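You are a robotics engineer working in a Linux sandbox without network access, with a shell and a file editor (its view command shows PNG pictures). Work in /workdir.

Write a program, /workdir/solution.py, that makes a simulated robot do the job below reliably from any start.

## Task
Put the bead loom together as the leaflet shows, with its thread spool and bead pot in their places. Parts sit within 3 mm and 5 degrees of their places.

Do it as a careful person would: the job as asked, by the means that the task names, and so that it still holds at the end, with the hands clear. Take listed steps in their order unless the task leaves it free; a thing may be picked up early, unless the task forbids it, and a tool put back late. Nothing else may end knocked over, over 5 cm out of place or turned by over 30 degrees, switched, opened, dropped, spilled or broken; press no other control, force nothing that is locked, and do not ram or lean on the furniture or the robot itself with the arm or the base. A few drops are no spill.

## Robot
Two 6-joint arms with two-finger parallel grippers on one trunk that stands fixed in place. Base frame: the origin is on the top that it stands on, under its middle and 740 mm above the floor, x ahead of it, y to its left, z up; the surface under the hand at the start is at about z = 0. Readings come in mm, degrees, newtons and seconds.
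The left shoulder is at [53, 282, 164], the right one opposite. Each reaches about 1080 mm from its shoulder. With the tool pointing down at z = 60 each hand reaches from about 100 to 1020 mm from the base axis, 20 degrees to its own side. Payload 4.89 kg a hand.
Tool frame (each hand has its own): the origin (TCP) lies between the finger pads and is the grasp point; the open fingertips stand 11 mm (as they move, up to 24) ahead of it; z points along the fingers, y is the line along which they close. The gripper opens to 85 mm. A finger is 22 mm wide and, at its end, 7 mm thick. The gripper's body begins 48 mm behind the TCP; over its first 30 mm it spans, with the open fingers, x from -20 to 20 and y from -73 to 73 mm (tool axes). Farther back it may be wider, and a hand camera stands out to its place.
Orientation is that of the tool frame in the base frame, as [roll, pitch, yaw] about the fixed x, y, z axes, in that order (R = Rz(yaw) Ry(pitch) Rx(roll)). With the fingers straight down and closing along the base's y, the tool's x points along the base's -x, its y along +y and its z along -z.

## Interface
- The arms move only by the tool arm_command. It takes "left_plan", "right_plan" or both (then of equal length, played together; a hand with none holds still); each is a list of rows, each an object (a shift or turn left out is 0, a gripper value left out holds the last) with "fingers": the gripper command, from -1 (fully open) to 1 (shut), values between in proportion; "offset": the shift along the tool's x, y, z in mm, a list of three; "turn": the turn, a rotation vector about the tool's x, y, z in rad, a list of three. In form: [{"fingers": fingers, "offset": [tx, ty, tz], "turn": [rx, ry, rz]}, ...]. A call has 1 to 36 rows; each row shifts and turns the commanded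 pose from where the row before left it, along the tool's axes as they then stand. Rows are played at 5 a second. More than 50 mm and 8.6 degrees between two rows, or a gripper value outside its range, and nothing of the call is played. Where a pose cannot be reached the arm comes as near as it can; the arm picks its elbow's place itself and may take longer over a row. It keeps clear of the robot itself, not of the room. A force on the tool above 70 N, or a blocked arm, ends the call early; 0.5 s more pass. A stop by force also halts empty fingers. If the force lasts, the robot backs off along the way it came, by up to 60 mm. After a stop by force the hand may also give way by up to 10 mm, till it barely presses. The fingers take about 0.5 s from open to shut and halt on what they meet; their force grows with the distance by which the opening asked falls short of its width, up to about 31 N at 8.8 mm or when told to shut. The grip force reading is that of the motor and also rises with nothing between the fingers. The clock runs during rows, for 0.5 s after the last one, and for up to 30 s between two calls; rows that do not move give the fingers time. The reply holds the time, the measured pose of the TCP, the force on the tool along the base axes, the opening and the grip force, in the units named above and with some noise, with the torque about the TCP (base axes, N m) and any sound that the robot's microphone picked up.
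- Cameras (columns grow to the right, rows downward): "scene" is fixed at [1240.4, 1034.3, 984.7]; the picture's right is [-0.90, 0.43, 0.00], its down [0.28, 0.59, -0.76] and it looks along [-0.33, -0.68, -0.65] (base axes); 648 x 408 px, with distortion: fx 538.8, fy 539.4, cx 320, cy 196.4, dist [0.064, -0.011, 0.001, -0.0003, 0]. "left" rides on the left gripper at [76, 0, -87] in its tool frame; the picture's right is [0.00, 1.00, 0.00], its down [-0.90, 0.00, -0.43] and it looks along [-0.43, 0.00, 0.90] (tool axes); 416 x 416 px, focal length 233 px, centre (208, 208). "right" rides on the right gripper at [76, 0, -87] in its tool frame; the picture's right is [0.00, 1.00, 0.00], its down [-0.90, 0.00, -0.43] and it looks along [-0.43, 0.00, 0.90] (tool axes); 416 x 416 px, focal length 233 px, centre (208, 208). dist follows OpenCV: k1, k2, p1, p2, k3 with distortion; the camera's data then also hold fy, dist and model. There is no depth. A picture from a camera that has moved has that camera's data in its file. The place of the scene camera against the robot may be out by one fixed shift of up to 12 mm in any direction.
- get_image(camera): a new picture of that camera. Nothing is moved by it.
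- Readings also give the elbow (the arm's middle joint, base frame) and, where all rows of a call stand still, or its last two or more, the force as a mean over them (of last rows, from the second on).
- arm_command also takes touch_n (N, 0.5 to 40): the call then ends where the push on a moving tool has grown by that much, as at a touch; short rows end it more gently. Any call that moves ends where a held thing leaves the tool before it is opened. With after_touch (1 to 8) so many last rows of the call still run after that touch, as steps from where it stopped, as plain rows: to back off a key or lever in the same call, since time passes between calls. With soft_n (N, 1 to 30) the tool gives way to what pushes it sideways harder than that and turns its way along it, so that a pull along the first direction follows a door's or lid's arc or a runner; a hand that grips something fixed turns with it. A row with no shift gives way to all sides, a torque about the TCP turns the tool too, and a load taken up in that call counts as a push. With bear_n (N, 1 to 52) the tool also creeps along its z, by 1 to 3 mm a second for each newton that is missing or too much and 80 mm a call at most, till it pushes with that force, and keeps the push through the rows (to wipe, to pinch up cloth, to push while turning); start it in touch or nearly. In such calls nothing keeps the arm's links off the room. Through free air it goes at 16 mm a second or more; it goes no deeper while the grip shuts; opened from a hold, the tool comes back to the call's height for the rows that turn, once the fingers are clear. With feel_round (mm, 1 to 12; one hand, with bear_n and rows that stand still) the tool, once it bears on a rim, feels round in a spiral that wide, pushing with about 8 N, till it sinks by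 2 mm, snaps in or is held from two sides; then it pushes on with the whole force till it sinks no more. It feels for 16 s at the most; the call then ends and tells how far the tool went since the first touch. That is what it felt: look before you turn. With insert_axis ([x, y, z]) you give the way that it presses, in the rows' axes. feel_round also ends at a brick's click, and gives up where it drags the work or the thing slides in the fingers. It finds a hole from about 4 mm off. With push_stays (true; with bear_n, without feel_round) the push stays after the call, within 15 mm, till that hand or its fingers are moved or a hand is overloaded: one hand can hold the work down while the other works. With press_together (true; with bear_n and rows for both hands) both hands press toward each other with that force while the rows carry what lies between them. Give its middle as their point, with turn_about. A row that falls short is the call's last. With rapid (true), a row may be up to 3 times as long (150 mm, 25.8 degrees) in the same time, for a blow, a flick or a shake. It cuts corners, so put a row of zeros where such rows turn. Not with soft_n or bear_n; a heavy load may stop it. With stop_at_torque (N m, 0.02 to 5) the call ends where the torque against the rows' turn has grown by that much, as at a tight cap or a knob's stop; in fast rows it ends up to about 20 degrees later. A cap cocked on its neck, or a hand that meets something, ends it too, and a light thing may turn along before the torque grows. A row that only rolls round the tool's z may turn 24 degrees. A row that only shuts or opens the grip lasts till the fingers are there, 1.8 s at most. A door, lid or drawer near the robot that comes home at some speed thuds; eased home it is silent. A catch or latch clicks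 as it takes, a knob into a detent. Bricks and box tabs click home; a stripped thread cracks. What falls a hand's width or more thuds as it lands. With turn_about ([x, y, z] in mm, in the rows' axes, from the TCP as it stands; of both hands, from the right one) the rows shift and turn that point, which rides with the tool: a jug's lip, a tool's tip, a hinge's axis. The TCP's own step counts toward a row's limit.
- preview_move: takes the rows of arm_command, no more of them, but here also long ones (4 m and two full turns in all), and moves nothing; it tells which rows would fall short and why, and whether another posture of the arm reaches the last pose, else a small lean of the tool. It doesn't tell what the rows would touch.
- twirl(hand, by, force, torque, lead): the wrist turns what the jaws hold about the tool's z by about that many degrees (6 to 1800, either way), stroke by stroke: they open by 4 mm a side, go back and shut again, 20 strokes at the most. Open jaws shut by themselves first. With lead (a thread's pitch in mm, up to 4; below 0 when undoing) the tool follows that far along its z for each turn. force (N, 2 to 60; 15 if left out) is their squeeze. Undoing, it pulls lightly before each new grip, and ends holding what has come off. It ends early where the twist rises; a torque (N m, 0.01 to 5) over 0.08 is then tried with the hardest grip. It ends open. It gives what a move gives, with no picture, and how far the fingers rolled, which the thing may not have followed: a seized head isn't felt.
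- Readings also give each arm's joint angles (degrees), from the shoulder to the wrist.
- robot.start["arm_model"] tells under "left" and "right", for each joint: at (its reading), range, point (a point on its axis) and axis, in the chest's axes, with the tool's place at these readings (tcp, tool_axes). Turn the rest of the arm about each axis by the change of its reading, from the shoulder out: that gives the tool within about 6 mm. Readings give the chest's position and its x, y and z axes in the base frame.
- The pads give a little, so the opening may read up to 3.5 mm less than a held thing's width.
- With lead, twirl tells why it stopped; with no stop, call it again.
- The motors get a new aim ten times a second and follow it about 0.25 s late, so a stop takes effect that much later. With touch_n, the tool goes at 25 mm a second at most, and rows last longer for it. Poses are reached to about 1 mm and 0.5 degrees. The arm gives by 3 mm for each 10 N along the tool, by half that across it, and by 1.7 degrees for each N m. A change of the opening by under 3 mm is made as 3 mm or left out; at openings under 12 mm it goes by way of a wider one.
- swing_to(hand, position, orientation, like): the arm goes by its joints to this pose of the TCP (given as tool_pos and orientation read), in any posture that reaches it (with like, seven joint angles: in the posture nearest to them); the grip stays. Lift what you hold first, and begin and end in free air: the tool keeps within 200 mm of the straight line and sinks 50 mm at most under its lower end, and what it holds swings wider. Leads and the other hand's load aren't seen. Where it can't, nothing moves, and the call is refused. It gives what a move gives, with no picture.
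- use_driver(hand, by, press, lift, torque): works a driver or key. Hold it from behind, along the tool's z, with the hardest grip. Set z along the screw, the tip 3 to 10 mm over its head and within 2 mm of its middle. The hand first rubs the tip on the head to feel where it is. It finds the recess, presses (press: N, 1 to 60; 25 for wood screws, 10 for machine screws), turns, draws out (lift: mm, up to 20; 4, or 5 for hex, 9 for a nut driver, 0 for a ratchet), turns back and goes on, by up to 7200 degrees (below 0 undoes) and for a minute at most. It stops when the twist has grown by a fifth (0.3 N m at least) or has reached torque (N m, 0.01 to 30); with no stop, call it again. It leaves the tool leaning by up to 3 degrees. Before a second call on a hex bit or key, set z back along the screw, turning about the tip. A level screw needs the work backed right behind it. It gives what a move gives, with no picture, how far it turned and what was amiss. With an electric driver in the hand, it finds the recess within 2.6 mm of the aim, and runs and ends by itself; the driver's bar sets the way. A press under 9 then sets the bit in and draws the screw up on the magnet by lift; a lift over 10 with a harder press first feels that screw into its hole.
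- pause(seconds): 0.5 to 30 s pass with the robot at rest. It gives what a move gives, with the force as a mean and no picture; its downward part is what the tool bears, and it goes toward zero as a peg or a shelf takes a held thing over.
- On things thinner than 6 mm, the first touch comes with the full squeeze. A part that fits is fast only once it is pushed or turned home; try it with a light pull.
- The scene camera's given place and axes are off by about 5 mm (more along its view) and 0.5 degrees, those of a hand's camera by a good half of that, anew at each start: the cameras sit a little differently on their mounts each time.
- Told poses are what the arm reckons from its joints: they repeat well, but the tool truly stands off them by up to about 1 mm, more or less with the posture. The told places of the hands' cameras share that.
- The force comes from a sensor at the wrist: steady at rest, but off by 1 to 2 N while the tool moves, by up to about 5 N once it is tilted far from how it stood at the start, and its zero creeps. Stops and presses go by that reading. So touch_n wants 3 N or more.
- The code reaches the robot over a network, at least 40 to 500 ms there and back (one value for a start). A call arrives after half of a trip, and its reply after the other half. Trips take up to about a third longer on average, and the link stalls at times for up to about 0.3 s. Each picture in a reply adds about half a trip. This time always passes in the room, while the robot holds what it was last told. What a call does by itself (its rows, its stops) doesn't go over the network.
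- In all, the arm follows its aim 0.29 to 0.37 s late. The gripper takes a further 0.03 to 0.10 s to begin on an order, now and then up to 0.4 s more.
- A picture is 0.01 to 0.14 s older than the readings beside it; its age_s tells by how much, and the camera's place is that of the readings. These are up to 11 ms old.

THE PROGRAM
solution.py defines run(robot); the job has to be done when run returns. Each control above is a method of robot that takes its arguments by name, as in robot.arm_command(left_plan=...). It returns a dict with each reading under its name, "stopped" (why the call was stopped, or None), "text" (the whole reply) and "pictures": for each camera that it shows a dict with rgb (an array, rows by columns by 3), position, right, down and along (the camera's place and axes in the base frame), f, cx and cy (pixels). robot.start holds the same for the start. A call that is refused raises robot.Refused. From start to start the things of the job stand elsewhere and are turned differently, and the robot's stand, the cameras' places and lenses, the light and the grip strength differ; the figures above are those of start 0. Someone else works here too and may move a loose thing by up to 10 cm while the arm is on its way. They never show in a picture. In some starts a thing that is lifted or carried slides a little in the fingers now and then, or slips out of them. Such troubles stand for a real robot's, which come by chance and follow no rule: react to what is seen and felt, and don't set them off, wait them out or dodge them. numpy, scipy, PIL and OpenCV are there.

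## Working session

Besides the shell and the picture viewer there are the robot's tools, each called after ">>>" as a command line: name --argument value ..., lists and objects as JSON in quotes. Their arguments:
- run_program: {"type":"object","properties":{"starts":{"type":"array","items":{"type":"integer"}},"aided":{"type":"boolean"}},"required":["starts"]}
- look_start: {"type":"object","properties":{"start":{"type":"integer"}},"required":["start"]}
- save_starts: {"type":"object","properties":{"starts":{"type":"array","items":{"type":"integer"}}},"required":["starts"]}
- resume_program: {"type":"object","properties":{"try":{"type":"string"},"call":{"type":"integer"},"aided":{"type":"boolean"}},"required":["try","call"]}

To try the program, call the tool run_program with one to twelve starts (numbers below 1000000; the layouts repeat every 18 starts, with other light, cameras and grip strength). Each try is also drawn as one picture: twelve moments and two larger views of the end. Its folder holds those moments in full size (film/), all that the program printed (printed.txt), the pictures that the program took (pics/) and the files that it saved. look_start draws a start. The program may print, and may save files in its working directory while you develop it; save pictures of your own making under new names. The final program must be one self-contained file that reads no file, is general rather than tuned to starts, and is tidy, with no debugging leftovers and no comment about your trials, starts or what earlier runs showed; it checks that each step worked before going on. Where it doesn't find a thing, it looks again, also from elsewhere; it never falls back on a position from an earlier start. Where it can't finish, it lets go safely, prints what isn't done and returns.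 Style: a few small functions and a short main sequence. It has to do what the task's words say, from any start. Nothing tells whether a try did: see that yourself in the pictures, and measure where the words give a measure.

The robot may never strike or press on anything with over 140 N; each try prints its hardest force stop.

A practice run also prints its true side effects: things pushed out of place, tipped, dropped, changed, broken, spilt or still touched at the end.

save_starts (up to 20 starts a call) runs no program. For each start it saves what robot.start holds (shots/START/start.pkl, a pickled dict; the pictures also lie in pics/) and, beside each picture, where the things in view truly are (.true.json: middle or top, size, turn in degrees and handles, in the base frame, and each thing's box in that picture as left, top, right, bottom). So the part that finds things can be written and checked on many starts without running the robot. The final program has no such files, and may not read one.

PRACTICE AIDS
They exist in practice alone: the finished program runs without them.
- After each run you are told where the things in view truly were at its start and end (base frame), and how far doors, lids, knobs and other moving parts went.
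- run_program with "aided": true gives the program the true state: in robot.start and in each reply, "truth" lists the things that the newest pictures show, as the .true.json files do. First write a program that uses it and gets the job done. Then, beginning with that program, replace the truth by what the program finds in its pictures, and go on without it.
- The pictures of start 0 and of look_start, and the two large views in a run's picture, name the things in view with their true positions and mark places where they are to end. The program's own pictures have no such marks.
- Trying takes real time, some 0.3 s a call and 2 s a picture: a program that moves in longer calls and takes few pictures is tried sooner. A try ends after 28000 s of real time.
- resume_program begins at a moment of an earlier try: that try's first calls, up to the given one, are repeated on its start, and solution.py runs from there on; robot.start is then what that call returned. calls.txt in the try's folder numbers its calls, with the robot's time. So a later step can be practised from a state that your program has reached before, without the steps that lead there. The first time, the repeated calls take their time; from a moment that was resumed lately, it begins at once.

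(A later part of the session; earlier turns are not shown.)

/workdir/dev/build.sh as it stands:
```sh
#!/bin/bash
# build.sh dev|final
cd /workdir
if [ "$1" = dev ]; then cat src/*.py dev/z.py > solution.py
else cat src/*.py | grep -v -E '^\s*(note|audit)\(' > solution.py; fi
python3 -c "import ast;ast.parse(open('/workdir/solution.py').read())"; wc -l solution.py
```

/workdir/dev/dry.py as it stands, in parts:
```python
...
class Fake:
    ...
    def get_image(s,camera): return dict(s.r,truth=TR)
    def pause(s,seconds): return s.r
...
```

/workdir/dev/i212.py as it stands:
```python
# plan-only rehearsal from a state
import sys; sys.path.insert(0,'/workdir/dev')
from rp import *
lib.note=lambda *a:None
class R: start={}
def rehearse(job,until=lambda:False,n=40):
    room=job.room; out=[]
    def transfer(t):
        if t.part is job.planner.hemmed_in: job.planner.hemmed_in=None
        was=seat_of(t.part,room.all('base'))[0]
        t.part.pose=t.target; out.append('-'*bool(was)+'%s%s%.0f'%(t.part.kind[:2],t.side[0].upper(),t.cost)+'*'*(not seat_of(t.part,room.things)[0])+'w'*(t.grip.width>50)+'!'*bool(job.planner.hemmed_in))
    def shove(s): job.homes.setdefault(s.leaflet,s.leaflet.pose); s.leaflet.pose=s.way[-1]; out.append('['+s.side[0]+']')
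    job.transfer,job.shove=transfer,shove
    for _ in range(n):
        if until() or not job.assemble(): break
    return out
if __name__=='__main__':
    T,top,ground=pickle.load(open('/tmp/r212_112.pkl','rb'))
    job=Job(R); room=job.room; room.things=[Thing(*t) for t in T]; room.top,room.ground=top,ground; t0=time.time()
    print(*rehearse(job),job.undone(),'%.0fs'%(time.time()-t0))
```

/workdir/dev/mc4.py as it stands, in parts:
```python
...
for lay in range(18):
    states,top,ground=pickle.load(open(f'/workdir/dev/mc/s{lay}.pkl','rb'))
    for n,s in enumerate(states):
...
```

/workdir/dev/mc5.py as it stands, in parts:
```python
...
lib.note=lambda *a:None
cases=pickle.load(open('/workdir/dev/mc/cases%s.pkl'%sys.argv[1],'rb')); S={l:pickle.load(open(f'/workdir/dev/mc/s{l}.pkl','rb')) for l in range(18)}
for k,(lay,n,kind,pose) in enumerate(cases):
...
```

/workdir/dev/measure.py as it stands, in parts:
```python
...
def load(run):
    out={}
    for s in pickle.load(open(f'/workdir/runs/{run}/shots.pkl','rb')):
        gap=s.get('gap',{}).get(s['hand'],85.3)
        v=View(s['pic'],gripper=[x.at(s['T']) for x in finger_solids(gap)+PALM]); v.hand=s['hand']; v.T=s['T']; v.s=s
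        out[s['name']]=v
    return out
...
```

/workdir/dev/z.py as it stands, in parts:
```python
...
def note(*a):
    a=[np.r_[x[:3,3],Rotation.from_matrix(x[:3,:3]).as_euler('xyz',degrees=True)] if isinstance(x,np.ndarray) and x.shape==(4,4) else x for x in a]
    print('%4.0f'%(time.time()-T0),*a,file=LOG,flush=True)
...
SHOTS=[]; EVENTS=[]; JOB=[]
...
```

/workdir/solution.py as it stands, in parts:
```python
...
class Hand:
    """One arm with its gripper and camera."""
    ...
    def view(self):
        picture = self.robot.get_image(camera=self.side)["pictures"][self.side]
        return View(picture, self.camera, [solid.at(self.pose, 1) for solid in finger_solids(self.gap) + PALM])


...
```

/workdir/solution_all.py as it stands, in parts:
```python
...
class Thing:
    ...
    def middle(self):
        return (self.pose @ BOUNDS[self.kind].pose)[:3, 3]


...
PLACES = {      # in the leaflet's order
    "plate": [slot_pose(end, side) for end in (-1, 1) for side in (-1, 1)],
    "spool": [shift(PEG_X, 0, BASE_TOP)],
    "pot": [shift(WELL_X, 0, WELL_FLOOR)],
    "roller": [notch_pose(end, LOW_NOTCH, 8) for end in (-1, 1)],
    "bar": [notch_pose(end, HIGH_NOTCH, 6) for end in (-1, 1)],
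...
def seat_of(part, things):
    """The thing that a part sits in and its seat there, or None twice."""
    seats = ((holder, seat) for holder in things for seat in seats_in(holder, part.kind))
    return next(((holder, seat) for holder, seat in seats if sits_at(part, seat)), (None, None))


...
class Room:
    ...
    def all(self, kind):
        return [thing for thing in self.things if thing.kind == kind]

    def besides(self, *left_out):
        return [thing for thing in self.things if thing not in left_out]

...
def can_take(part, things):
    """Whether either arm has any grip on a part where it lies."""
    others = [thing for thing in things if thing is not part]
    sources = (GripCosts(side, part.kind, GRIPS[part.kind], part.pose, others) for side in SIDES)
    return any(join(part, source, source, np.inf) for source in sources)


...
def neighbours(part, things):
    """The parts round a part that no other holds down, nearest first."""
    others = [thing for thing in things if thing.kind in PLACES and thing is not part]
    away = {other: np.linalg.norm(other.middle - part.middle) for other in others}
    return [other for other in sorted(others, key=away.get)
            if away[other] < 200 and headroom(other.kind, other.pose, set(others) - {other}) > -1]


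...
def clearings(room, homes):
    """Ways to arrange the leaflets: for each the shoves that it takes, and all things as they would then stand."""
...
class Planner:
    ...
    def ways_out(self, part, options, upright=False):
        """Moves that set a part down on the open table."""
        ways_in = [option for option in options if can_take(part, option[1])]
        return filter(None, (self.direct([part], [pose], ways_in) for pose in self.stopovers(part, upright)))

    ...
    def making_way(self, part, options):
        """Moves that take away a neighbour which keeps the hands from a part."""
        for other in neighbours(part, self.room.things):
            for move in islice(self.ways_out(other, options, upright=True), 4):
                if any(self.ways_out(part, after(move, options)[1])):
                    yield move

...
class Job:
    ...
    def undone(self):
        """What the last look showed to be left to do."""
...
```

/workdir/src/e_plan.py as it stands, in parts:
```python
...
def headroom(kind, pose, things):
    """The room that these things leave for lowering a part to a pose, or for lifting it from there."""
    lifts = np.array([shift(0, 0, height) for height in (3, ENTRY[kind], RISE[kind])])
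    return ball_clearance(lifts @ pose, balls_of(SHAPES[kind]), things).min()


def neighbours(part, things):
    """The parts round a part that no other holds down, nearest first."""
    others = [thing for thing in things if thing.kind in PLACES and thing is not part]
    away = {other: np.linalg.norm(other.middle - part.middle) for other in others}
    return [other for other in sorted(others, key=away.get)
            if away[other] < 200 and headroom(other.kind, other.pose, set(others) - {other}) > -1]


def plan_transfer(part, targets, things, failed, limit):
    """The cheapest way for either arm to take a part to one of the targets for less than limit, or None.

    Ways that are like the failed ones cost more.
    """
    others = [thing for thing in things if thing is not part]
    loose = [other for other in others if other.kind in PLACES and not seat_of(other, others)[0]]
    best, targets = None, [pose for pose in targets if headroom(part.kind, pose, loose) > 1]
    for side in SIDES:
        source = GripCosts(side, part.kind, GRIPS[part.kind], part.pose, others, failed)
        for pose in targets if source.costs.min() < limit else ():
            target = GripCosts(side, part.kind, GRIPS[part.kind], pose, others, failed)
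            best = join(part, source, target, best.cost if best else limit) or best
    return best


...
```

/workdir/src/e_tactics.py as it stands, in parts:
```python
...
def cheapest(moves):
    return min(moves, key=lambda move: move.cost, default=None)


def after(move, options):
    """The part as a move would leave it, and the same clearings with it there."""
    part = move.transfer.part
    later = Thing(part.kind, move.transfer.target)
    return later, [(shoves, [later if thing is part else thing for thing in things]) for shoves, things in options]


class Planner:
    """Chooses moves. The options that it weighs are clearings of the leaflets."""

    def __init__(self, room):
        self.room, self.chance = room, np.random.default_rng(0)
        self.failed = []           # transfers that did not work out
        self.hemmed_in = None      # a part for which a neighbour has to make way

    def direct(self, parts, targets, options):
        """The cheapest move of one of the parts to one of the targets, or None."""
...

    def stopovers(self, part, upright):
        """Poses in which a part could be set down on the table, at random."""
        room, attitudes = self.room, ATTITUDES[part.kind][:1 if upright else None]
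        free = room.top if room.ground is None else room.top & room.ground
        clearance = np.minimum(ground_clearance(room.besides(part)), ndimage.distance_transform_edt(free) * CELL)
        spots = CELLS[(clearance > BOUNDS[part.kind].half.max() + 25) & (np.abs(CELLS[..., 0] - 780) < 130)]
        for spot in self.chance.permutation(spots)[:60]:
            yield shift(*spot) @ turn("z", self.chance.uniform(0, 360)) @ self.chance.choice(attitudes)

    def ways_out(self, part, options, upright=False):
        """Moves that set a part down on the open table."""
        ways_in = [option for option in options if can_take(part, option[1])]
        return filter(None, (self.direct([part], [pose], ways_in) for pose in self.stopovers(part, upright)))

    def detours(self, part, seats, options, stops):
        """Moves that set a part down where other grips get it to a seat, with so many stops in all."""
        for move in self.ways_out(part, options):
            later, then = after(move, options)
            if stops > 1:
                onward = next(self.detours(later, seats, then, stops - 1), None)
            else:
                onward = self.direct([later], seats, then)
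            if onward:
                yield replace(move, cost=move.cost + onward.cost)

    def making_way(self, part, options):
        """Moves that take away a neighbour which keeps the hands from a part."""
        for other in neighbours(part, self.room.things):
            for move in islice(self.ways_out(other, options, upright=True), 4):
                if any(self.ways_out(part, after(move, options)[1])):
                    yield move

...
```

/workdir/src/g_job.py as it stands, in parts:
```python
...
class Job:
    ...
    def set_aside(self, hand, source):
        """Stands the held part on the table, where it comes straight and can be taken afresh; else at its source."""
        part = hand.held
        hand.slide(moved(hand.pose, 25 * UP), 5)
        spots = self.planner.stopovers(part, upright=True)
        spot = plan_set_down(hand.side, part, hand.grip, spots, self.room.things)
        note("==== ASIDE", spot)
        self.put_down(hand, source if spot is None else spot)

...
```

```bash
cd /workdir && export OMP_NUM_THREADS=1; cat > dev/j212.py <<'EOF'
from i212 import *
T,top,ground=pickle.load(open('/tmp/r212_112.pkl','rb'))
for pre in (0,1):
    job=Job(R); room=job.room; room.things=[Thing(*t) for t in T]; room.top,room.ground=top,ground
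    if pre: print(rehearse(job))
    part=[t for t in room.things if t.kind=='plate' and t.middle[2]<10][0]; P=job.planner
    options=clearings(room,job.homes); print(len(options),[[t.middle[:2].round() for t in o[1] if t.kind=='leaflet'] for o in options])
    N=neighbours(part,room.things); print([(t.kind,t.middle.round()) for t in N])
    for out in [[n] for n in N]+[N]:
        print([t.middle.round() for t in out],[can_take(part,[t for t in o[1] if t not in out]) for o in options], [bool(next(P.ways_out(n,options,True),None)) for n in out])
    print(next(P.making_way(part,options),None) is not None)
EOF
python3 dev/j212.py
```

```text
4 [[array([ 541., -177.]), array([402., 605.])], [array([ 611., -296.]), array([402., 605.])], [array([ 611., -296.]), array([402., 605.])], [array([521., 303.]), array([402., 605.])]]
[('plate', array([968.,  92.,  49.]))]
[array([968.,  92.,  49.])] [True, True, True, False] [True]
[array([968.,  92.,  49.])] [True, True, True, False] [True]
True
['[l]', 'plR2']
4 [[array([521., 303.]), array([402., 605.])], [array([ 611., -296.]), array([402., 605.])], [array([ 611., -296.]), array([402., 605.])], [array([ 541., -177.]), array([402., 605.])]]
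[('plate', array([941.,  13.,  49.])), ('plate', array([968.,  92.,  49.]))]
[array([941.,  13.,  49.])] [False, False, False, False] [True]
[array([968.,  92.,  49.])] [False, False, False, False] [True]
[array([941.,  13.,  49.]), array([968.,  92.,  49.])] [False, True, True, True] [True, True]
False
```

```bash
cd /workdir && python3 - <<'EOF'
s=open('src/e_plan.py').read(); a=s.index('def neighbours('); b=s.index('def plan_transfer(')
s=s[:a]+'''def uppermost(part, things):
    """A seated part that holds this one down, or else the part itself."""
    seated = [other for other in things if other is not part and seat_of(other, things)[0]]
    return next((other for other in seated if headroom(part.kind, part.pose, [other]) < -1), part)


'''+s[b:]; open('src/e_plan.py','w').write(s)
s=open('src/e_tactics.py').read()
a=s.index('def after('); b=s.index('class Planner')
s=s[:a]+'''def changed(options, gone, added=()):
    """The same clearings without some things and with others."""
    return [(shoves, [thing for thing in things if thing not in gone] + list(added)) for shoves, things in options]


'''+s[b:]
s=s.replace('''            later, then = after(move, options)
''','''            later = Thing(part.kind, move.transfer.target)
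            then = changed(options, [part], [later])
''').replace('# a part for which a neighbour has to make way','# a part for which others have to make way')
a=s.index('    def making_way(')
s=s[:a]+'''    def blockers(self, part, options):
        """The fewest other parts that have to go before a part can be got out; none if that would not help."""
        gone = [other for other in self.room.besides(part) if other.kind in PLACES]
        if not any(self.ways_out(part, changed(options, gone))):
            return []
        for other in sorted(gone, key=lambda other: -np.linalg.norm(other.middle - part.middle)):
            fewer = [each for each in gone if each is not other]
            if any(self.ways_out(part, changed(options, fewer))):
                gone = fewer
        return gone

    def rescue(self, part, options):
        """The next move in getting a hemmed-in part out into the open: that of a part in its way, or its own."""
        firsts = [uppermost(other, self.room.things) for other in self.blockers(part, options)] or [part]
        moves = [cheapest(islice(self.ways_out(first, options, upright=first is not part), 10)) for first in firsts]
        return cheapest(moves) if all(moves) else None

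    def choices(self, parts, seats, options):
        """The best move of each sort towards seating one of the parts, or None; the sort to prefer comes first.

        Stray parts go before those in the stand, as each part that is seated leaves less room to get at them.
        """
        if self.hemmed_in in self.room.things:
            yield self.rescue(self.hemmed_in, options)
        racked = [part for part in parts if seat_of(part, self.room.things)[0]]
        for group in ([part for part in parts if part not in racked], racked):
            yield self.direct(group, seats, options)
            for stops in (1, 2):
                yield cheapest(move for part in group for move in islice(self.detours(part, seats, options, stops), 5))
            for part in group:
                if not any(self.ways_out(part, options)):
                    self.hemmed_in = part
                    yield self.rescue(part, options)
'''
open('src/e_tactics.py','w').write(s)
EOF
export OMP_NUM_THREADS=1; python3 dev/i212.py
cat > dev/mc6.py <<'EOF'
# plan-only rehearsal of the falls that left no grip
from i212 import *
cases=pickle.load(open('/workdir/dev/mc/cases%s.pkl'%sys.argv[1],'rb'))
ks=[int(l.split()[0]) for l in open('/tmp/m5_%s.txt'%sys.argv[1])] if len(sys.argv)<3 else eval(sys.argv[2])
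for k in ks:
    lay,n,kind,pose=cases[k]; states,top,ground=pickle.load(open(f'/workdir/dev/mc/s{lay}.pkl','rb')); s=states[n]
    job=Job(R); room=job.room; room.things=[Thing(*t) for t in s['things']]; room.top,room.ground=top,ground
    job.homes={room.things[i]:h for i,h in s['homes'].items()}; part=room.things[s['i']]; part.pose=pose; at=part.middle.round(); t0=time.time()
    order=list(PLACES)
    done=lambda:all(not any(u.split()[2]==kd for u in job.undone()) for kd in order[:order.index(kind)+1])
    out=rehearse(job,done,25)
    print(k,lay,n,kind,at,*out,'OK' if done() else 'FAIL','%.0fs'%(time.time()-t0),flush=True)
EOF
cd dev; python3 mc6.py 2 > /tmp/m6_2.txt & python3 mc6.py 3 > /tmp/m6_3.txt; wait; cat /tmp/m6_2.txt /tmp/m6_3.txt
```

```text
plR0*! -plL1*! -plL0*! plR0*! plL16*w plL0 plR0 plL1 [l] plR9w spR1 poL0 roL1 roL4 baL4 baL5 ['1 x leaflet not in place'] 134s
Still running in the background as job /tmp/bash_jobs.1000/fe4b87d552ba (pid 21654).
```

```bash
kill -- -$(cat /tmp/bash_jobs.1000/fe4b87d552ba/pid); cd /workdir; cat /tmp/m6_2.txt /tmp/m6_3.txt; python3 - <<'EOF'
def sub(f,a,b):
    s=open(f).read(); assert s.count(a)==1,(f,a,s.count(a)); open(f,'w').write(s.replace(a,b))
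f='src/e_tactics.py'
s=open(f).read(); a=s.index('    def blockers('); b=s.index('    def rescue(')
s=s[:a]+s[b:]
s=s.replace('class Planner:','''def ways_in(part, options):
    """The clearings in which a hand can take a part."""
    return (option for option in options if can_take(part, option[1]))


def blockers(part, things, options):
    """The fewest other parts that have to go before a hand can take a part; none if that would not help."""
    gone = [other for other in things if other.kind in PLACES and other is not part]
    if not any(ways_in(part, changed(options, gone))):
        return []
    for other in sorted(gone, key=lambda other: -np.linalg.norm(other.middle - part.middle)):
        fewer = [each for each in gone if each is not other]
        if any(ways_in(part, changed(options, fewer))):
            gone = fewer
    return gone


class Planner:''')
open(f,'w').write(s)
sub(f,'def stopovers(self, part, upright):','def stopovers(self, part, upright, count):')
sub(f,'[:60]','[:count]')
sub(f,'''    def ways_out(self, part, options, upright=False):
        """Moves that set a part down on the open table."""
        ways_in = [option for option in options if can_take(part, option[1])]
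        return filter(None, (self.direct([part], [pose], ways_in) for pose in self.stopovers(part, upright)))
''','''    def ways_out(self, part, options, upright=False, tries=60):
        """Moves that set a part down on the open table."""
        options = list(ways_in(part, options))
        return filter(None, (self.direct([part], [pose], options) for pose in self.stopovers(part, upright, tries)))
''')
sub(f,'''        firsts = [uppermost(other, self.room.things) for other in self.blockers(part, options)] or [part]
        moves = [cheapest(islice(self.ways_out(first, options, upright=first is not part), 10)) for first in firsts]
''','''        things = self.room.things
        firsts = [uppermost(other, things) for other in blockers(part, things, options)] or [part]
        moves = [cheapest(islice(self.ways_out(first, options, first is not part, 300), 8)) for first in firsts]
''')
sub('src/g_job.py','stopovers(part, upright=True)','stopovers(part, upright=True, count=60)')
EOF
export OMP_NUM_THREADS=1; python3 dev/i212.py
```

```text
40 1 6 roller [794. 158.  31.] roL9 -roL2*! -plL0*! roR4* plL0 roL2 roR3 OK 281s
10 0 3 plate [983. 141.  35.] [l] roL11*! plL7*w plL5* plR5 OK 103s
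-plL1*! plL14*w plL1 [l] plL9*w plR2 plR0* plL2 spR1 poL0 roL1 roL4 baL4 baL5 ['1 x leaflet not in place'] 80s
```

```bash
cd /workdir && export OMP_NUM_THREADS=1 && dev/build.sh dev && cd dev && (nohup sh -c 'python3 mc6.py 2 > /tmp/m6_2.txt 2>&1; python3 mc6.py 3 > /tmp/m6_3.txt 2>&1' >/dev/null 2>&1 &) ; cat /workdir/dev/lg.py
```

```text
1935 solution.py
#!/usr/bin/env python3
# compact log view: lg.py run-glob [v]
import sys,re,glob
for d in sorted(glob.glob('/workdir/runs/'+sys.argv[1])):
    out=[]; L=open(d+'/log.txt').read().split('\n'); V=len(sys.argv)>2
    for l in L:
        w=l.split()
        if 'PLAN' in l:
            l=re.sub(r'np.float64|array','',l); m=re.search(r"PLAN (\w+) \('(\w+)', \(([\d.]+)\)",l)
            out.append('\n%s %s'%(w[0],'%s %s %s'%(m[1],m[2][0],m[3]) if m else l[10:40])+('' if l.rstrip().endswith('[]') else ' +shove%d'%(l.count("('")-1)))
        elif 'AUDIT' in l:
            bad=[x for x in w[2:] if '!!' in x or (V and ':' in x and 'survey' not in l) or re.search(r't\d+',x) and ':' in x and int(re.search(r't(\d+)',x.split('/')[1])[1])>4]
            if 'MISSING' in l: bad.append(l[l.index('MISSING'):])
            if bad or 'survey' in l: out.append(('\n%s '%w[0] if 'survey' in l else '')+'[%s %s]'%(w[2] if w[2]!='before' else w[3],' '.join(bad)))
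        elif 'first touch' in l[:18]: out.append('f'+w[-1])
        elif w[1:2]==['height']: out.append('h'+w[-1])
        elif 'SETBACK' in l or 'is_down' in l or 'Error' in l or w[1:2]==['END']: out.append('<'+re.sub(r'np.float\d+|\d{4,}(?=\))','',' '.join(w))+'>')
    s=' '.join(out); s=re.sub(r'f(\S+) h\1( |$)',r'h\1 ',s)
    print('=====',d.split('/')[-1],s.replace(' \n','\n') if V else s.replace(' \n',' | '))
```

>>> resume_program --try "028_start212" --call 97 --aided true

```text
start 212: the program ran to its end; ended at 1534 s after 541 calls; force stops 0; side effects: jc leaflet was pushed out of place; picture: runs/029_start212/film.png
truly, at the start (base frame, mm): loom base middle [849.0, 88.0, 26.0], turned 161.0 degrees; notched side plate middle [924.0, -223.0, 46.0], turned 9.0 degrees; notched side plate middle [916.0, -178.0, 46.0], turned 9.0 degrees; notched side plate middle [909.0, -132.0, 46.0], turned 9.0 degrees; notched side plate middle [901.0, -87.0, 46.0], turned 9.0 degrees; wooden roller middle [955.0, 266.0, 22.0], turned 88.0 degrees; steel warp bar middle [949.0, 505.0, 6.0], turned -40.0 degrees; wooden roller middle [957.0, 317.0, 22.0], turned 88.0 degrees; steel warp bar middle [765.0, 297.0, 6.0], turned -106.0 degrees; purple thread spool middle [992.0, -374.0, 19.0], turned 113.0 degrees; orange bead pot middle [740.0, 469.0, 18.0], turned 48.0 degrees; jump ring wire spool middle [400.0, -670.0, 75.0], turned -180.0 degrees; leaflet middle [554.0, 285.0, 133.0], turned -90.0 degrees; red sorting dish middle [270.0, -810.0, 76.0], turned -180.0 degrees; clasp jar middle [500.0, -890.0, 93.0], turned -180.0 degrees
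truly, at the end (base frame, mm): loom base middle [849.0, 90.0, 26.0], turned 161.0 degrees; notched side plate middle [729.0, 87.0, 49.0], turned 161.0 degrees; notched side plate middle [968.0, 92.0, 49.0], turned -19.0 degrees; notched side plate middle [940.0, 13.0, 49.0], turned -19.0 degrees; notched side plate middle [757.0, 166.0, 49.0], turned 161.0 degrees; wooden roller middle [968.0, 49.0, 56.0], turned -19.0 degrees; steel warp bar middle [938.0, 58.0, 83.0], turned 161.0 degrees; wooden roller middle [730.0, 130.0, 56.0], turned 161.0 degrees; steel warp bar middle [759.0, 121.0, 83.0], turned -19.0 degrees; purple thread spool middle [882.0, 78.0, 39.0], turned 146.0 degrees; orange bead pot middle [815.0, 102.0, 30.0], turned -154.0 degrees; leaflet middle [402.0, 607.0, 133.0], turned 21.0 degrees; jump ring wire spool middle [400.0, -670.0, 75.0], turned -180.0 degrees
Setback: the plate is not where it should be.
Setback: the plate does not go in.
Setback: the pot is not where it should be.
The loom is put together.
```

```bash
cd /workdir && grep -E "PLAN|SETBACK|first touch|ASIDE|AUDIT (before grip|released|aiming)" runs/029_start212/log.txt | sed -E 's/np.float64|array//g; s/ +/ /g' | cut -c1-230 | head -70; cat /tmp/m6_2.txt
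```

```text
 212 ==== PLAN plate ('plate', 'left', (1.0), ([968.6, 91.6, 8. ]), ([800., 375., 0.]), [([ 0.3, -0.1, -0.9]), ([ 0.2, -0.3, -0.9])], []) True
 222 AUDIT before grip plate:-0.1,-0.1,-0.0/-0.2
 230 AUDIT aiming plate:-0.2,0.4,4.8/-0.0
 231 AUDIT aiming plate:0.0,0.2,5.1/0.0!!
 233 first touch 5.3
 234 AUDIT released plate:-0.9,0.8,0.0/-0.1
 275 ==== PLAN plate ('plate', 'left', (15.4), ([1007.6, 23.9, 6. ]), ([665., 520., 6.]), [([ 0.5, -0.6, -0.6]), ([-0.1, 0.8, -0.6])], []) True
 284 AUDIT before grip plate:0.9,-0.3,0.0/0.2t90
 294 AUDIT aiming plate:0.2,-1.3,2.3/0.1t91
 295 AUDIT aiming plate:0.3,-1.6,-0.7/-0.0t79
 297 first touch 8.0
 299 SETBACK the plate is not where it should be
 338 ==== PLAN plate ('plate', 'left', (0.0), ([801.4, 375. , -0. ]), ([756.8, 165.5, 8. ]), [([-0., 0., -1.]), ([ 0., -0., -1.])], []) False
 344 AUDIT before grip plate:0.4,-0.3,0.0/-0.1
 351 AUDIT aiming plate:-0.9,-0.4,2.9/-0.4 base:-0.0,-0.5,0.0/-0.1
 353 AUDIT aiming plate:-0.9,-0.1,2.8/-0.0 base:-0.1,-0.2,0.0/-0.1
 355 first touch 14.1
 359 AUDIT released plate:-0.1,-0.2,-0.0/-0.1
 403 ==== PLAN plate ('plate', 'left', (18.9), ([664.7, 522.9, 9.1]), ([ 715., -195., 6.]), [([ 0.1, 0.3, -1. ]), ([ 0. , -0.2, -1. ])], []) False
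 410 AUDIT before grip plate:0.0,-0.6,1.4/-0.5t73
 418 AUDIT aiming plate:-0.2,-0.6,0.8/0.1t90
 419 AUDIT aiming plate:0.6,0.2,0.6/0.1t90
 421 first touch 0.9
 422 AUDIT released plate:-0.5,0.5,0.0/-0.1t90
 424 ==== PLAN plate ('plate', 'right', (14.9), ([ 714.8, -194.5, 6. ]), ([968.5, 92.3, 8. ]), [([-0.5, -0.1, -0.9]), ([ 0.3, 0.8, -0.5])], [('left', ([520.8, 303. ]))]) False
 444 ==== PLAN plate ('plate', 'right', (12.4), ([ 714.8, -194.5, 6. ]), ([968.5, 92.3, 8. ]), [([-0.5, -0.1, -0.9]), ([ 0.3, 0.8, -0.5])], []) False
 446 AUDIT before grip plate:-1.2,-2.6,0.0/-0.4t90
 454 AUDIT aiming plate:0.3,-1.5,7.9/-0.2!! base:1.2,-1.9,0.0/0.0
 456 AUDIT aiming plate:0.4,-1.5,8.0/-0.2!! base:1.8,-1.5,0.0/-0.3
 457 first touch 16.6
 460 ==== ASIDE [735. -35. 0. 0. 0. 165.]
 464 AUDIT aiming plate:0.8,-1.2,6.7/0.3!!
 465 AUDIT aiming plate:0.9,-1.4,7.4/-0.0!!
 466 first touch 6.9
 467 SETBACK the plate does not go in
 497 ==== PLAN plate ('plate', 'right', (2.4), ([734. , -35.4, 0. ]), ([940.9, 12.3, 8. ]), [([ 0.5, -0.1, -0.9]), ([ 0.5, -0.2, -0.9])], []) False
 504 AUDIT before grip plate:1.9,-0.7,0.0/-0.1
 509 AUDIT aiming plate:2.1,-1.0,0.4/-0.2 base:2.0,-1.6,0.0/-0.3
 511 AUDIT aiming plate:1.2,-1.2,0.9/-0.2 base:1.9,-1.8,0.0/-0.3
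 513 first touch 10.5
 516 AUDIT released plate:1.6,-1.4,-0.0/-0.3
 526 ==== PLAN plate ('plate', 'right', (2.2), ([ 916.7, -180. , 5. ]), ([ 670., -190., 0.]), [([ 0., 0., -1.]), ([-0., -0., -1.])], []) False
 531 AUDIT before grip plate:0.2,-3.2,-0.0/0.5
 538 AUDIT aiming plate:0.7,0.4,-0.9/-0.2
 540 AUDIT aiming plate:1.1,0.1,-0.7/-0.2
 541 first touch -0.2
 543 AUDIT released plate:1.0,0.1,0.0/-0.4
 545 ==== PLAN plate ('plate', 'left', (2.2), ([ 670. , -189.9, 0. ]), ([970.4, 90.8, 8. ]), [([-0.2, -0.3, -0.9]), ([ 0.3, -0.1, -0.9])], []) False
 548 AUDIT before grip plate:1.6,1.3,0.0/-0.4
 557 AUDIT aiming plate:-2.6,1.4,0.7/-0.2 base:-0.5,-0.4,0.0/-0.1
 559 AUDIT aiming plate:-2.9,0.6,0.8/-0.2 base:-0.8,-0.8,0.0/-0.0
 561 first touch 12.4
 568 AUDIT released plate:-1.5,0.6,-0.0/-0.1
 570 ==== PLAN spool ('spool', 'right', (1.0), ([ 992.9, -375.9, 0. ]), ([881.9, 77.7, 20. ]), [([ 0.3, -0.1, -0.9]), ([ 0.3, 0.1, -0.9])], []) False
 574 AUDIT before grip spool:1.2,-1.8,0.0/0.0
 580 AUDIT aiming spool:1.5,-0.8,0.3/0.0 base:0.7,-0.9,0.0/-0.2
 582 AUDIT aiming spool:1.0,-0.5,-0.5/0.0 base:0.8,-1.0,0.0/-0.2
 584 first touch 0.5
 586 AUDIT released spool:1.7,-1.0,0.0/0.0
 589 ==== PLAN pot ('pot', 'left', (0.0), ([740.4, 467.8, 0. ]), ([815.7, 100.8, 12. ]), [([ 0., -0., -1.]), ([ 0., 0., -1.])], []) False
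 593 AUDIT before grip pot:0.5,-0.5,-0.5/0.0
 601 AUDIT aiming pot:-0.1,-0.4,-0.4/0.0 base:0.6,-0.0,0.0/-0.3
 602 AUDIT aiming pot:-0.9,-1.1,0.3/0.0 base:0.4,0.1,0.0/-0.3
 604 first touch 6.3
 607 SETBACK the pot is not where it should be
 645 ==== PLAN roller ('roller', 'left', (1.2), ([958. , 315.6, 22.1]), ([729.8, 130.5, 56. ]), [([ 0.2, -0. , -1. ]), ([ 0.1, 0.2, -1. ])], []) False
 652 AUDIT before grip roller:1.1,-0.8,0.1/-0.4
 659 AUDIT aiming roller:0.0,0.0,1.3/-0.1 base:0.7,-0.2,0.0/-0.2
 661 AUDIT aiming roller:0.2,0.6,0.8/-0.0 base:0.5,-0.5,0.0/-0.2
 663 first touch 0.8
40 1 6 roller [794. 158.  31.] roL9 -roL1*! -plL0*! roL4* plL0 roL1 roL4 OK 250s
91 3 7 roller [923. -84.  20.] -roL1*! -plR2*! [l] roL14* plR2 roR1 [l] roL1 OK 311s
98 4 0 plate [ 861. -356.   28.] plR1*! [l] [l] plR12* plR0 plL0 plR2 plR5w OK 35s
179 7 3 plate [ 902. -238.   40.] -plR0*! plR2* plR0 plR7* plR4 OK 19s
310 12 8 bar [730. 124.   6.] baL4 FAIL 24s
325 13 3 plate [ 963. -197.   25.] -plR1*! [l] [l] plR6*w plR1 [r] plR9*w plR2 OK 43s
339 13 10 bar [1009. -111.   26.] FAIL 57s
364 15 0 plate [ 967. -370.   35.] plR0*! plR0* plR0 plR6 plR0 plR4 OK 20s
371 15 2 plate [1022.   44.    6.] [l] plL11*w [l] plR9*w plR1 plR1 OK 45s
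414 17 0 plate [ 994. -126.   24.] [l] [l] plR7*w plR5 plR1 plR4w plL4w OK 34s
```

```bash
cd /workdir && grep -H "leaflet" runs/02[0-9]_*/printed.txt | cut -c1-120; grep -v -E "^[0-9]+ [0-9.]+ s (arm_command|get_image)$" runs/028_start218/calls.txt | head; cat runs/02[56]_*/printed.txt runs/028_*/printed.txt | sort | uniq -c | sort -rn; cat /tmp/m6_2.txt /tmp/m6_3.txt | tail -n +11
```

```text
runs/020_start77/printed.txt:Not done: a leaflet is not back in its place
runs/022_start96/printed.txt:Setback: the leaflet did not get to its place.
runs/022_start96/printed.txt:Not done: a leaflet is not back in its place
runs/023_start106/printed.txt:Setback: the leaflet did not get to its place.
runs/026_start157/printed.txt:Setback: the leaflet met something on its way.
runs/028_start212/printed.txt:Setback: the leaflet met something on its way.
runs/028_start218/printed.txt:Setback: the leaflet met something on its way.
runs/028_start219/printed.txt:Setback: the leaflet met something on its way.
     28 The loom is put together.
      8 Setback: the plate slipped out of the fingers.
      8 Setback: the plate does not go in.
      4 Setback: the leaflet met something on its way.
      3 Setback: the spool slipped out of the fingers.
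      3 Setback: the roller slipped out of the fingers.
      3 Setback: the roller is not where it should be.
      2 Setback: the roller does not go in.
      2 Setback: the pot is not where it should be.
      2 Setback: the bar is not where it should be.
      2 Not done: 1 x plate not in place; 1 x spool not in place; 1 x pot not in place; 2 x roller not in place; 2 x bar not in place
      1 Setback: the fingers met something on their way to the bar.
      1 Setback: the fingers did not shut on the pot.
      1 Setback: the bar slipped out of the fingers.
10 0 3 plate [983. 141.  35.] [l] roL11*! plL7*w plL5* plR5 OK 103s
```

View /workdir/runs/028_start218/film.png

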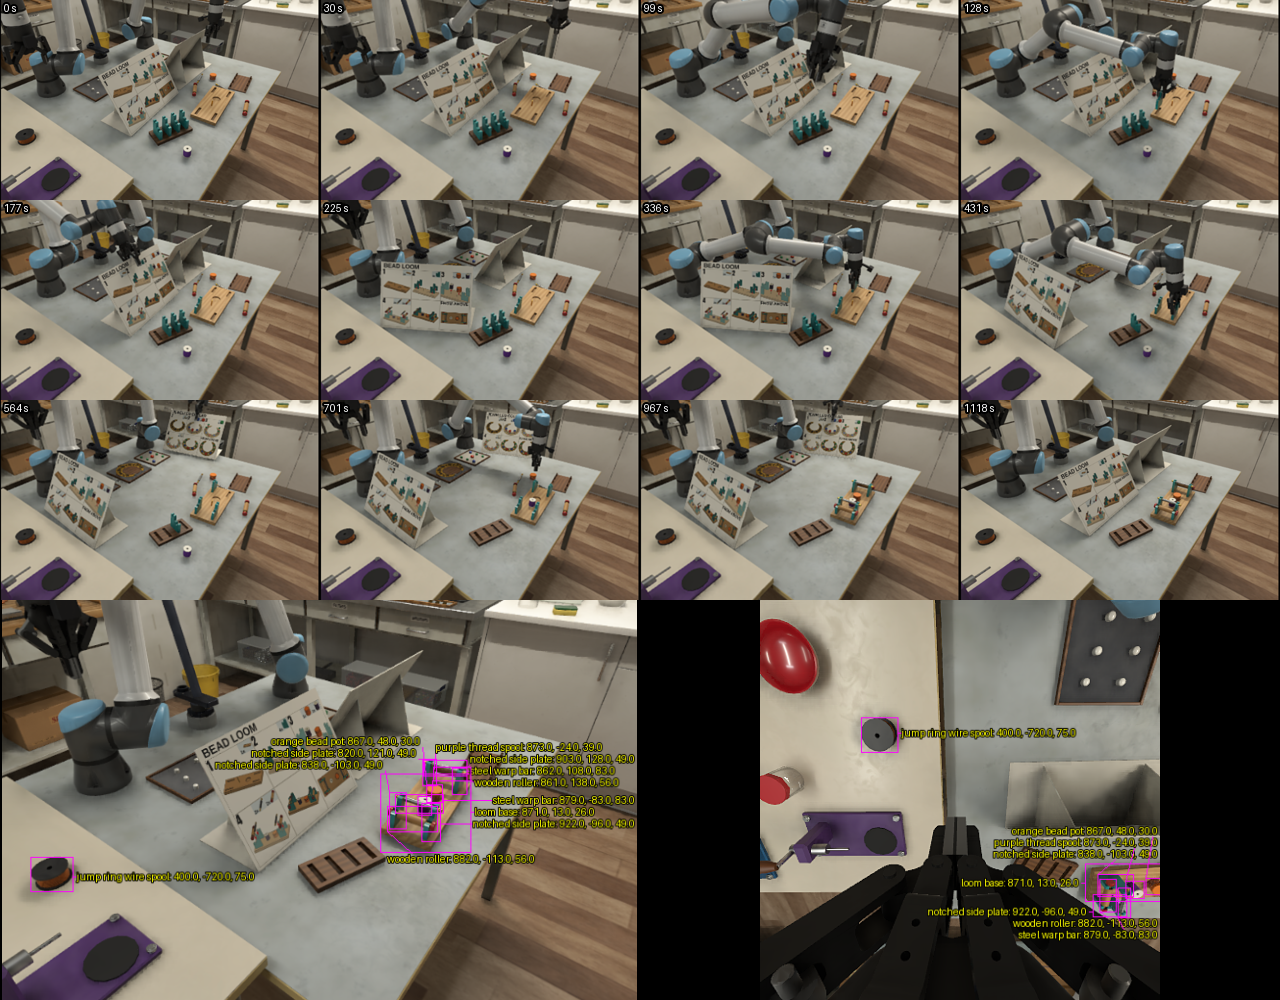

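```bash
cd /workdir && cat > dev/leaf.py <<'EOF'

_command=Hand.command
def command(self,rows,**o):
    r=_command(self,rows,**o)
    if r and self.held and self.held.kind=='leaflet' and o.get('touch_n')==8:
        note('LEAF',self.side,self.reading['stopped'],self.reading[self.side+'_force'],self.reading[self.side+'_wrist_torque'],self.pose,self.held.pose,self.reading[self.side+'_joint angles'])
        g=self.robot.get_image(camera='scene'); note('LEAF truth',[(t['name'],t['centre'],t['yaw'],t['tilt']) for t in g.get('truth') or [] if t['name']=='leaflet'])
        cv2.imwrite('leaf%d.png'%len(SHOTS),g['pictures']['scene']['rgb'][:,:,::-1]); self.view()
        raise SystemExit
    return r
Hand.command=command
EOF
dev/build.sh dev; cat dev/leaf.py >> solution.py; sed -i 's/        raise SystemExit/        raise KeyError("stop")/' solution.py
```

```text
1935 solution.py
```

>>> run_program --starts '[218,219]' --aided true

```text
start 218: the program ran to its end; ended at 915 s after 331 calls; force stops 0; side effects: none; picture: runs/030_start218/film.png
truly, at the start (base frame, mm): loom base middle [870.0, 11.0, 26.0], turned 95.0 degrees; notched side plate middle [778.0, -358.0, 46.0], turned -23.0 degrees; notched side plate middle [796.0, -316.0, 46.0], turned -23.0 degrees; notched side plate middle [814.0, -274.0, 46.0], turned -23.0 degrees; notched side plate middle [831.0, -231.0, 46.0], turned -23.0 degrees; wooden roller middle [1016.0, 76.0, 11.0], turned 13.0 degrees; steel warp bar middle [682.0, 211.0, 6.0], turned -167.0 degrees; wooden roller middle [722.0, 72.0, 11.0], turned 25.0 degrees; steel warp bar middle [848.0, 190.0, 6.0], turned 75.0 degrees; purple thread spool middle [930.0, -363.0, 19.0], turned 145.0 degrees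; orange bead pot middle [746.0, 256.0, 18.0], turned -80.0 degrees; leaflet middle [554.0, 235.0, 133.0], turned -90.0 degrees; jump ring wire spool middle [400.0, -720.0, 75.0], turned 180.0 degrees; roller rest middle [904.0, 308.0, 12.0], turned 97.0 degrees; red sorting dish middle [270.0, -860.0, 76.0], turned 180.0 degrees; jar lid middle [500.0, -940.0, 128.0], turned 180.0 degrees
truly, at the end (base frame, mm): loom base middle [870.0, 11.0, 26.0], turned 95.0 degrees; notched side plate middle [838.0, -104.0, 49.0], turned -85.0 degrees; notched side plate middle [922.0, -96.0, 49.0], turned -85.0 degrees; notched side plate middle [903.0, 127.0, 49.0], turned 95.0 degrees; notched side plate middle [819.0, 119.0, 49.0], turned 95.0 degrees; wooden roller middle [882.0, -114.0, 56.0], turned 95.0 degrees; steel warp bar middle [862.0, 106.0, 83.0], turned -85.0 degrees; wooden roller middle [859.0, 137.0, 56.0], turned -85.0 degrees; steel warp bar middle [878.0, -83.0, 83.0], turned 95.0 degrees; purple thread spool middle [873.0, -24.0, 39.0], turned 83.0 degrees; orange bead pot middle [868.0, 47.0, 30.0], turned -63.0 degrees; jump ring wire spool middle [400.0, -720.0, 75.0], turned 180.0 degrees
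The loom is put together.

start 219: the program ran to its end; ended at 1499 s after 537 calls; force stops 0; side effects: none; picture: runs/030_start219/film.png
truly, at the start (base frame, mm): loom base middle [843.0, -47.0, 26.0], turned 90.0 degrees; notched side plate middle [980.0, -391.0, 46.0], turned 34.0 degrees; notched side plate middle [955.0, -353.0, 46.0], turned 34.0 degrees; notched side plate middle [929.0, -315.0, 46.0], turned 34.0 degrees; notched side plate middle [903.0, -277.0, 46.0], turned 34.0 degrees; wooden roller middle [997.0, -39.0, 11.0], turned -103.0 degrees; steel warp bar middle [911.0, 202.0, 12.0], turned -176.0 degrees; wooden roller middle [747.0, 311.0, 11.0], turned -171.0 degrees; steel warp bar middle [939.0, 412.0, 6.0], turned 59.0 degrees; purple thread spool middle [764.0, -273.0, 19.0], turned -132.0 degrees; orange bead pot middle [769.0, 172.0, 18.0], turned 142.0 degrees; leaflet middle [554.0, 185.0, 133.0], turned -90.0 degrees; jump ring wire spool middle [400.0, -770.0, 75.0], turned 180.0 degrees; blue gemstone middle [308.0, 167.0, 13.0], turned -90.0 degrees; red gemstone middle [250.0, 222.0, 14.0], turned -90.0 degrees; large stone tray middle [250.0, 222.0, 6.0], turned -90.0 degrees
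truly, at the end (base frame, mm): loom base middle [837.0, -40.0, 26.0], turned 90.0 degrees; notched side plate middle [879.0, 72.0, 49.0], turned 90.0 degrees; notched side plate middle [795.0, 72.0, 49.0], turned 90.0 degrees; notched side plate middle [794.0, -151.0, 49.0], turned -90.0 degrees; notched side plate middle [879.0, -151.0, 49.0], turned -90.0 degrees; wooden roller middle [836.0, -165.0, 56.0], turned -90.0 degrees; steel warp bar middle [837.0, -134.0, 83.0], turned -90.0 degrees; wooden roller middle [836.0, 87.0, 56.0], turned 90.0 degrees; steel warp bar middle [837.0, 56.0, 83.0], turned -90.0 degrees; purple thread spool middle [836.0, -76.0, 39.0], turned 51.0 degrees; orange bead pot middle [837.0, -4.0, 30.0], turned 87.0 degrees; jump ring wire spool middle [400.0, -770.0, 75.0], turned 180.0 degrees
Setback: the plate does not go in.
Setback: the plate does not go in.
Setback: the bar is not where it should be.
The loom is put together.
```

```bash
cd /workdir && awk '$2>150 && $2<215' runs/028_start218/calls.txt | tr '\n' ';' | sed 's/arm_command/a/g; s/get_image/IMG/g'; echo; awk '$2>820' runs/028_start219/calls.txt | tr '\n' ';' | sed 's/arm_command/a/g; s/get_image/IMG/g; s/ s / /g' | cut -c1-2200; echo; python3 dev/lg.py '030_start219' | cut -c1-1800; cat /tmp/m6_2.txt /tmp/m6_3.txt | tail -n +11
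```

```text
49 156.9 s a;50 158.6 s a;51 161.4 s a;52 161.9 s IMG;53 167.2 s a;54 170.9 s a;55 173.2 s a;56 176.8 s a;57 178.7 s a;58 181.1 s a;59 188.2 s a;60 189.8 s a;61 191.4 s a;62 194.3 s a;63 194.7 s IMG;64 196.5 s a;65 199.3 s a;66 199.7 s IMG;67 203.0 s a;68 203.4 s IMG;69 206.7 s a;70 207.1 s IMG;71 210.0 s a;72 210.4 s IMG;73 214.5 s a;74 214.9 s IMG;
282 823.7 a;283 824.1 IMG;284 829.0 a;285 830.6 a;286 833.8 a;287 834.1 IMG;288 837.2 a;289 837.6 IMG;290 840.7 a;291 841.2 IMG;292 844.2 a;293 844.5 IMG;294 847.8 a;295 848.1 IMG;296 852.4 a;297 852.8 IMG;298 857.8 a;299 858.2 IMG;300 892.9 a;301 894.5 a;302 899.7 a;303 900.0 IMG;304 901.8 a;305 905.4 a;306 906.9 a;307 910.0 a;308 912.0 a;309 920.2 a;310 924.6 a;311 926.5 a;312 927.9 a;313 928.2 IMG;314 931.5 a;315 931.9 IMG;316 934.2 a;317 938.0 a;318 939.5 a;319 942.3 a;320 942.6 IMG;321 946.7 a;322 953.5 a;323 955.6 a;324 959.0 a;325 960.7 a;326 963.1 a;327 980.2 a;328 983.7 a;329 986.1 a;330 987.9 a;331 991.3 a;332 996.0 a;333 997.6 a;334 1000.1 a;335 1002.4 a;336 1005.9 a;337 1007.7 a;338 1010.1 a;339 1024.1 a;340 1025.5 a;341 1027.1 a;342 1029.9 a;343 1030.2 IMG;344 1031.9 a;345 1035.9 a;346 1036.3 IMG;347 1039.0 a;348 1039.4 IMG;349 1042.8 a;350 1043.1 IMG;351 1047.5 a;352 1047.8 IMG;353 1051.5 a;354 1051.9 IMG;355 1057.3 a;356 1057.6 IMG;357 1062.3 a;358 1064.0 a;359 1067.2 a;360 1067.5 IMG;361 1070.7 a;362 1071.0 IMG;363 1074.2 a;364 1074.5 IMG;365 1077.5 a;366 1077.9 IMG;367 1081.5 a;368 1082.0 IMG;369 1085.1 a;370 1085.4 IMG;371 1090.6 a;372 1090.9 IMG;373 1121.4 IMG;374 1123.0 a;375 1126.8 a;376 1127.1 IMG;377 1130.5 a;378 1130.8 IMG;379 1134.0 a;380 1134.3 IMG;381 1138.2 a;382 1138.6 IMG;383 1141.8 a;384 1142.1 IMG;385 1148.1 a;386 1148.4 IMG;387 1153.0 a;388 1154.3 a;389 1157.5 a;390 1157.9 IMG;391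 1161.0 a;392 1161.3 IMG;393 1164.7 a;394 1165.0 IMG;395 1168.1 a;396 1168.5 IMG;397 1172.2 a;398 1172.6 IMG;399 1175.8 a;400 1176.1 IMG;401 1181.6 a;402 1182.0 IMG;403 1208.3 a;

===== 030_start219 
119 [survey ] | 123 PLAN plate ('plate', 'right',  +shove0 f10.1 h-0.3 | 161 PLAN plate ('plate', 'right',  +shove0 h4.2 | 242 [survey ] | 246 PLAN plate ('plate', 'right',  +shove0 [aiming plate:-0.9,8.9,28.5/0.2t11!!] [aiming plate:-0.4,9.3,28.7/-0.4t11!!] h37.6 [aiming plate:-0.9,8.7,28.7/0.0t11!!] [aiming plate:-1.1,8.7,28.7/0.0t11!!] h33.8 <277 SETBACK the plate does not go in> | 342 [survey ] | 344 PLAN plate ('plate', 'right',  +shove0 f12.4 h0.6 | 381 PLAN plate ('plate', 'right',  +shove1 | 399 PLAN plate ('plate', 'right',  +shove0 [aiming plate:-0.1,-0.4,18.7/0.5t6!!] [aiming plate:-0.1,-0.1,18.8/0.4t6!!] h27.9 [aiming plate:-0.2,-0.6,18.9/0.4t6!!] [aiming plate:0.0,-0.5,18.3/0.3t6!!] h21.6 <430 SETBACK the plate does not go in> | 484 [survey ] | 488 PLAN plate ('plate', 'right',  +shove0 [aiming plate:0.5,0.9,7.5/0.5!!] [aiming plate:0.2,0.1,7.3/-0.1!!] h6.8 | 571 [survey ] | 574 PLAN spool ('spool', 'right',  +shove0 f27.8 h-2.8 | 613 PLAN pot ('pot', 'right', (1.1 +shove0 h0.4 | 639 PLAN roller ('roller', 'left', +shove0 h0.1 | 660 PLAN roller ('roller', 'right' +shove0 h0.2 | 682 PLAN bar ('bar', 'left', (3.7) +shove0 h1.4 | 709 PLAN bar ('bar', 'left', (7.3) +shove1 | 734 PLAN bar ('bar', 'left', (4.8) +shove0 <739 SETBACK the bar is not where it should be> | 792 [survey ] | 800 PLAN bar ('bar', 'left', (4.5) +shove0 h0.3 | 915 [survey ] <920 END>
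434 17 9 bar [912.  13.  26.] -spR1*! baL6* spR1 baL6 OK 175s
10 0 3 plate [983. 141.  35.] [l] roL11*! plL7*w plR2* [l] plR5 OK 90s
22 0 9 bar [ 850. -115.   26.] -roR1*! -plR0*! baR5* plR0 roR1 baR4 OK 386s
27 1 1 plate [ 806. -117.   28.] -plR0*! [l] plL5* plR0 plL5 plR0 plL2 OK 31s
31 1 2 plate [ 887. -122.   38.] plR0*! plR10*w plR2 [l] [l] plR10w OK 22s
71 2 9 bar [861.  -6.  26.] -spL0*! baL7* spR0 baR4 OK 202s
80 3 2 plate [ 995. -298.   34.] plR1! FAIL 9s
109 4 4 spool [970. -74.  16.] -plR1*! spR5* plR1 spR6 OK 20s
161 6 6 roller [1034.  -27.   11.] [r] roL9 FAIL 16s
```

```bash
cd /workdir && cat > solution.py <<'EOF'
import cv2
def run(robot):
    print(robot.start["text"])
    r=robot.pause(seconds=1); print(r["left_force"],r["right_force"],r["right_wrist_torque"],r["left_wrist_torque"])
    for c in ("scene","right"):
        g=robot.get_image(camera=c); cv2.imwrite(c+"_x.png",cv2.resize(g["pictures"][c]["rgb"][:,:,::-1],None,fx=1.5,fy=1.5))
        print([(t['name'],t['centre'],t['yaw'],t['tilt']) for t in g["truth"] if t['name'] in('leaflet','slotted stand')])
EOF
```

```text
(no output)
```

>>> resume_program --try "028_start218" --call 59 --aided true

```text
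start 218: the program ran to its end; ended at 192 s after 3 calls; force stops 0; side effects: bl leaflet is still touched; picture: runs/031_start218/film.png
truly, at the start (base frame, mm): loom base middle [870.0, 11.0, 26.0], turned 95.0 degrees; notched side plate middle [778.0, -358.0, 46.0], turned -23.0 degrees; notched side plate middle [796.0, -316.0, 46.0], turned -23.0 degrees; notched side plate middle [814.0, -274.0, 46.0], turned -23.0 degrees; notched side plate middle [831.0, -231.0, 46.0], turned -23.0 degrees; wooden roller middle [1016.0, 76.0, 11.0], turned 13.0 degrees; steel warp bar middle [682.0, 211.0, 6.0], turned -167.0 degrees; wooden roller middle [722.0, 72.0, 11.0], turned 25.0 degrees; steel warp bar middle [848.0, 190.0, 6.0], turned 75.0 degrees; purple thread spool middle [930.0, -363.0, 19.0], turned 145.0 degrees; orange bead pot middle [746.0, 256.0, 18.0], turned -80.0 degrees; leaflet middle [554.0, 235.0, 133.0], turned -90.0 degrees; jump ring wire spool middle [400.0, -720.0, 75.0], turned 180.0 degrees; roller rest middle [904.0, 308.0, 12.0], turned 97.0 degrees; red sorting dish middle [270.0, -860.0, 76.0], turned 180.0 degrees; jar lid middle [500.0, -940.0, 128.0], turned 180.0 degrees
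truly, at the end (base frame, mm): loom base middle [868.0, 12.0, 26.0], turned 94.0 degrees; notched side plate middle [835.0, -103.0, 49.0], turned -86.0 degrees; notched side plate middle [799.0, -318.0, 46.0], turned -21.0 degrees; notched side plate middle [815.0, -275.0, 46.0], turned -21.0 degrees; notched side plate middle [832.0, -232.0, 46.0], turned -21.0 degrees; wooden roller middle [1016.0, 76.0, 11.0], turned 13.0 degrees; steel warp bar middle [682.0, 211.0, 6.0], turned -167.0 degrees; wooden roller middle [722.0, 72.0, 11.0], turned 25.0 degrees; steel warp bar middle [848.0, 190.0, 6.0], turned 75.0 degrees; purple thread spool middle [930.0, -363.0, 19.0], turned 145.0 degrees; orange bead pot middle [746.0, 256.0, 18.0], turned -80.0 degrees; leaflet middle [506.0, -386.0, 133.0], turned 31.0 degrees; small stone tray middle [250.0, -252.0, 6.0], turned -90.0 degrees; slotted stand middle [807.0, -296.0, 8.0], turned 69.0 degrees; jump ring wire spool middle [400.0, -720.0, 75.0], turned 180.0 degrees
time: 188.2
left_tool_pos: [398.6, 557.9, 449.8]
left_orientation: [179.8, 0.0, -179.8]
left_force: [0.6, 0.5, -0.1]
left_wrist_torque: [-0.06, 0.09, 0.0]
left_finger_gap: 0.0
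left_gripper_force: 27.1
left_joint angles: [-43.5, -18.1, 0.0, 89.7, 71.7, 90.2, -43.4]
left_elbow: [-30.9, 323.9, 568.0]
right_tool_pos: [474.9, -347.9, 253.8]
right_orientation: [-149.8, -0.1, -149.1]
right_force: [-1.5, -1.6, 1.9]
right_wrist_torque: [0.01, 0.13, -0.08]
right_finger_gap: 2.8
right_gripper_force: 29.4
right_joint angles: [6.8, -12.6, 0.0, 123.4, 124.1, 117.4, -27.4]
right_elbow: [-32.9, -424.1, 579.2]
right joints allow a turn about the tool's z of: [200.0, -140.0]
chest position: [-0.1, 0.2, 164.1]
chest axes: [[1.0, 0.0, 0.0], [0.0, 1.0, 0.0], [0.0, 0.0, 1.0]]
stopped in row 21 (right hand): the force on the tool changed by as much as was asked; the commanded pose now lies on the row's line, as far along as the tool got
[0.6, 0.3, 0.1] [-1.3, -1.1, 0.6] [-0.04, 0.15, -0.1] [-0.03, 0.08, -0.01]
[('leaflet', [506.0, -386.0, 133.0], 31.0, 0), ('slotted stand', [807.0, -296.0, 8.0], 69.0, 0)]
[('leaflet', [506.0, -386.0, 133.0], 31.0, 0), ('slotted stand', [807.0, -296.0, 8.0], 69.0, 0)]
```

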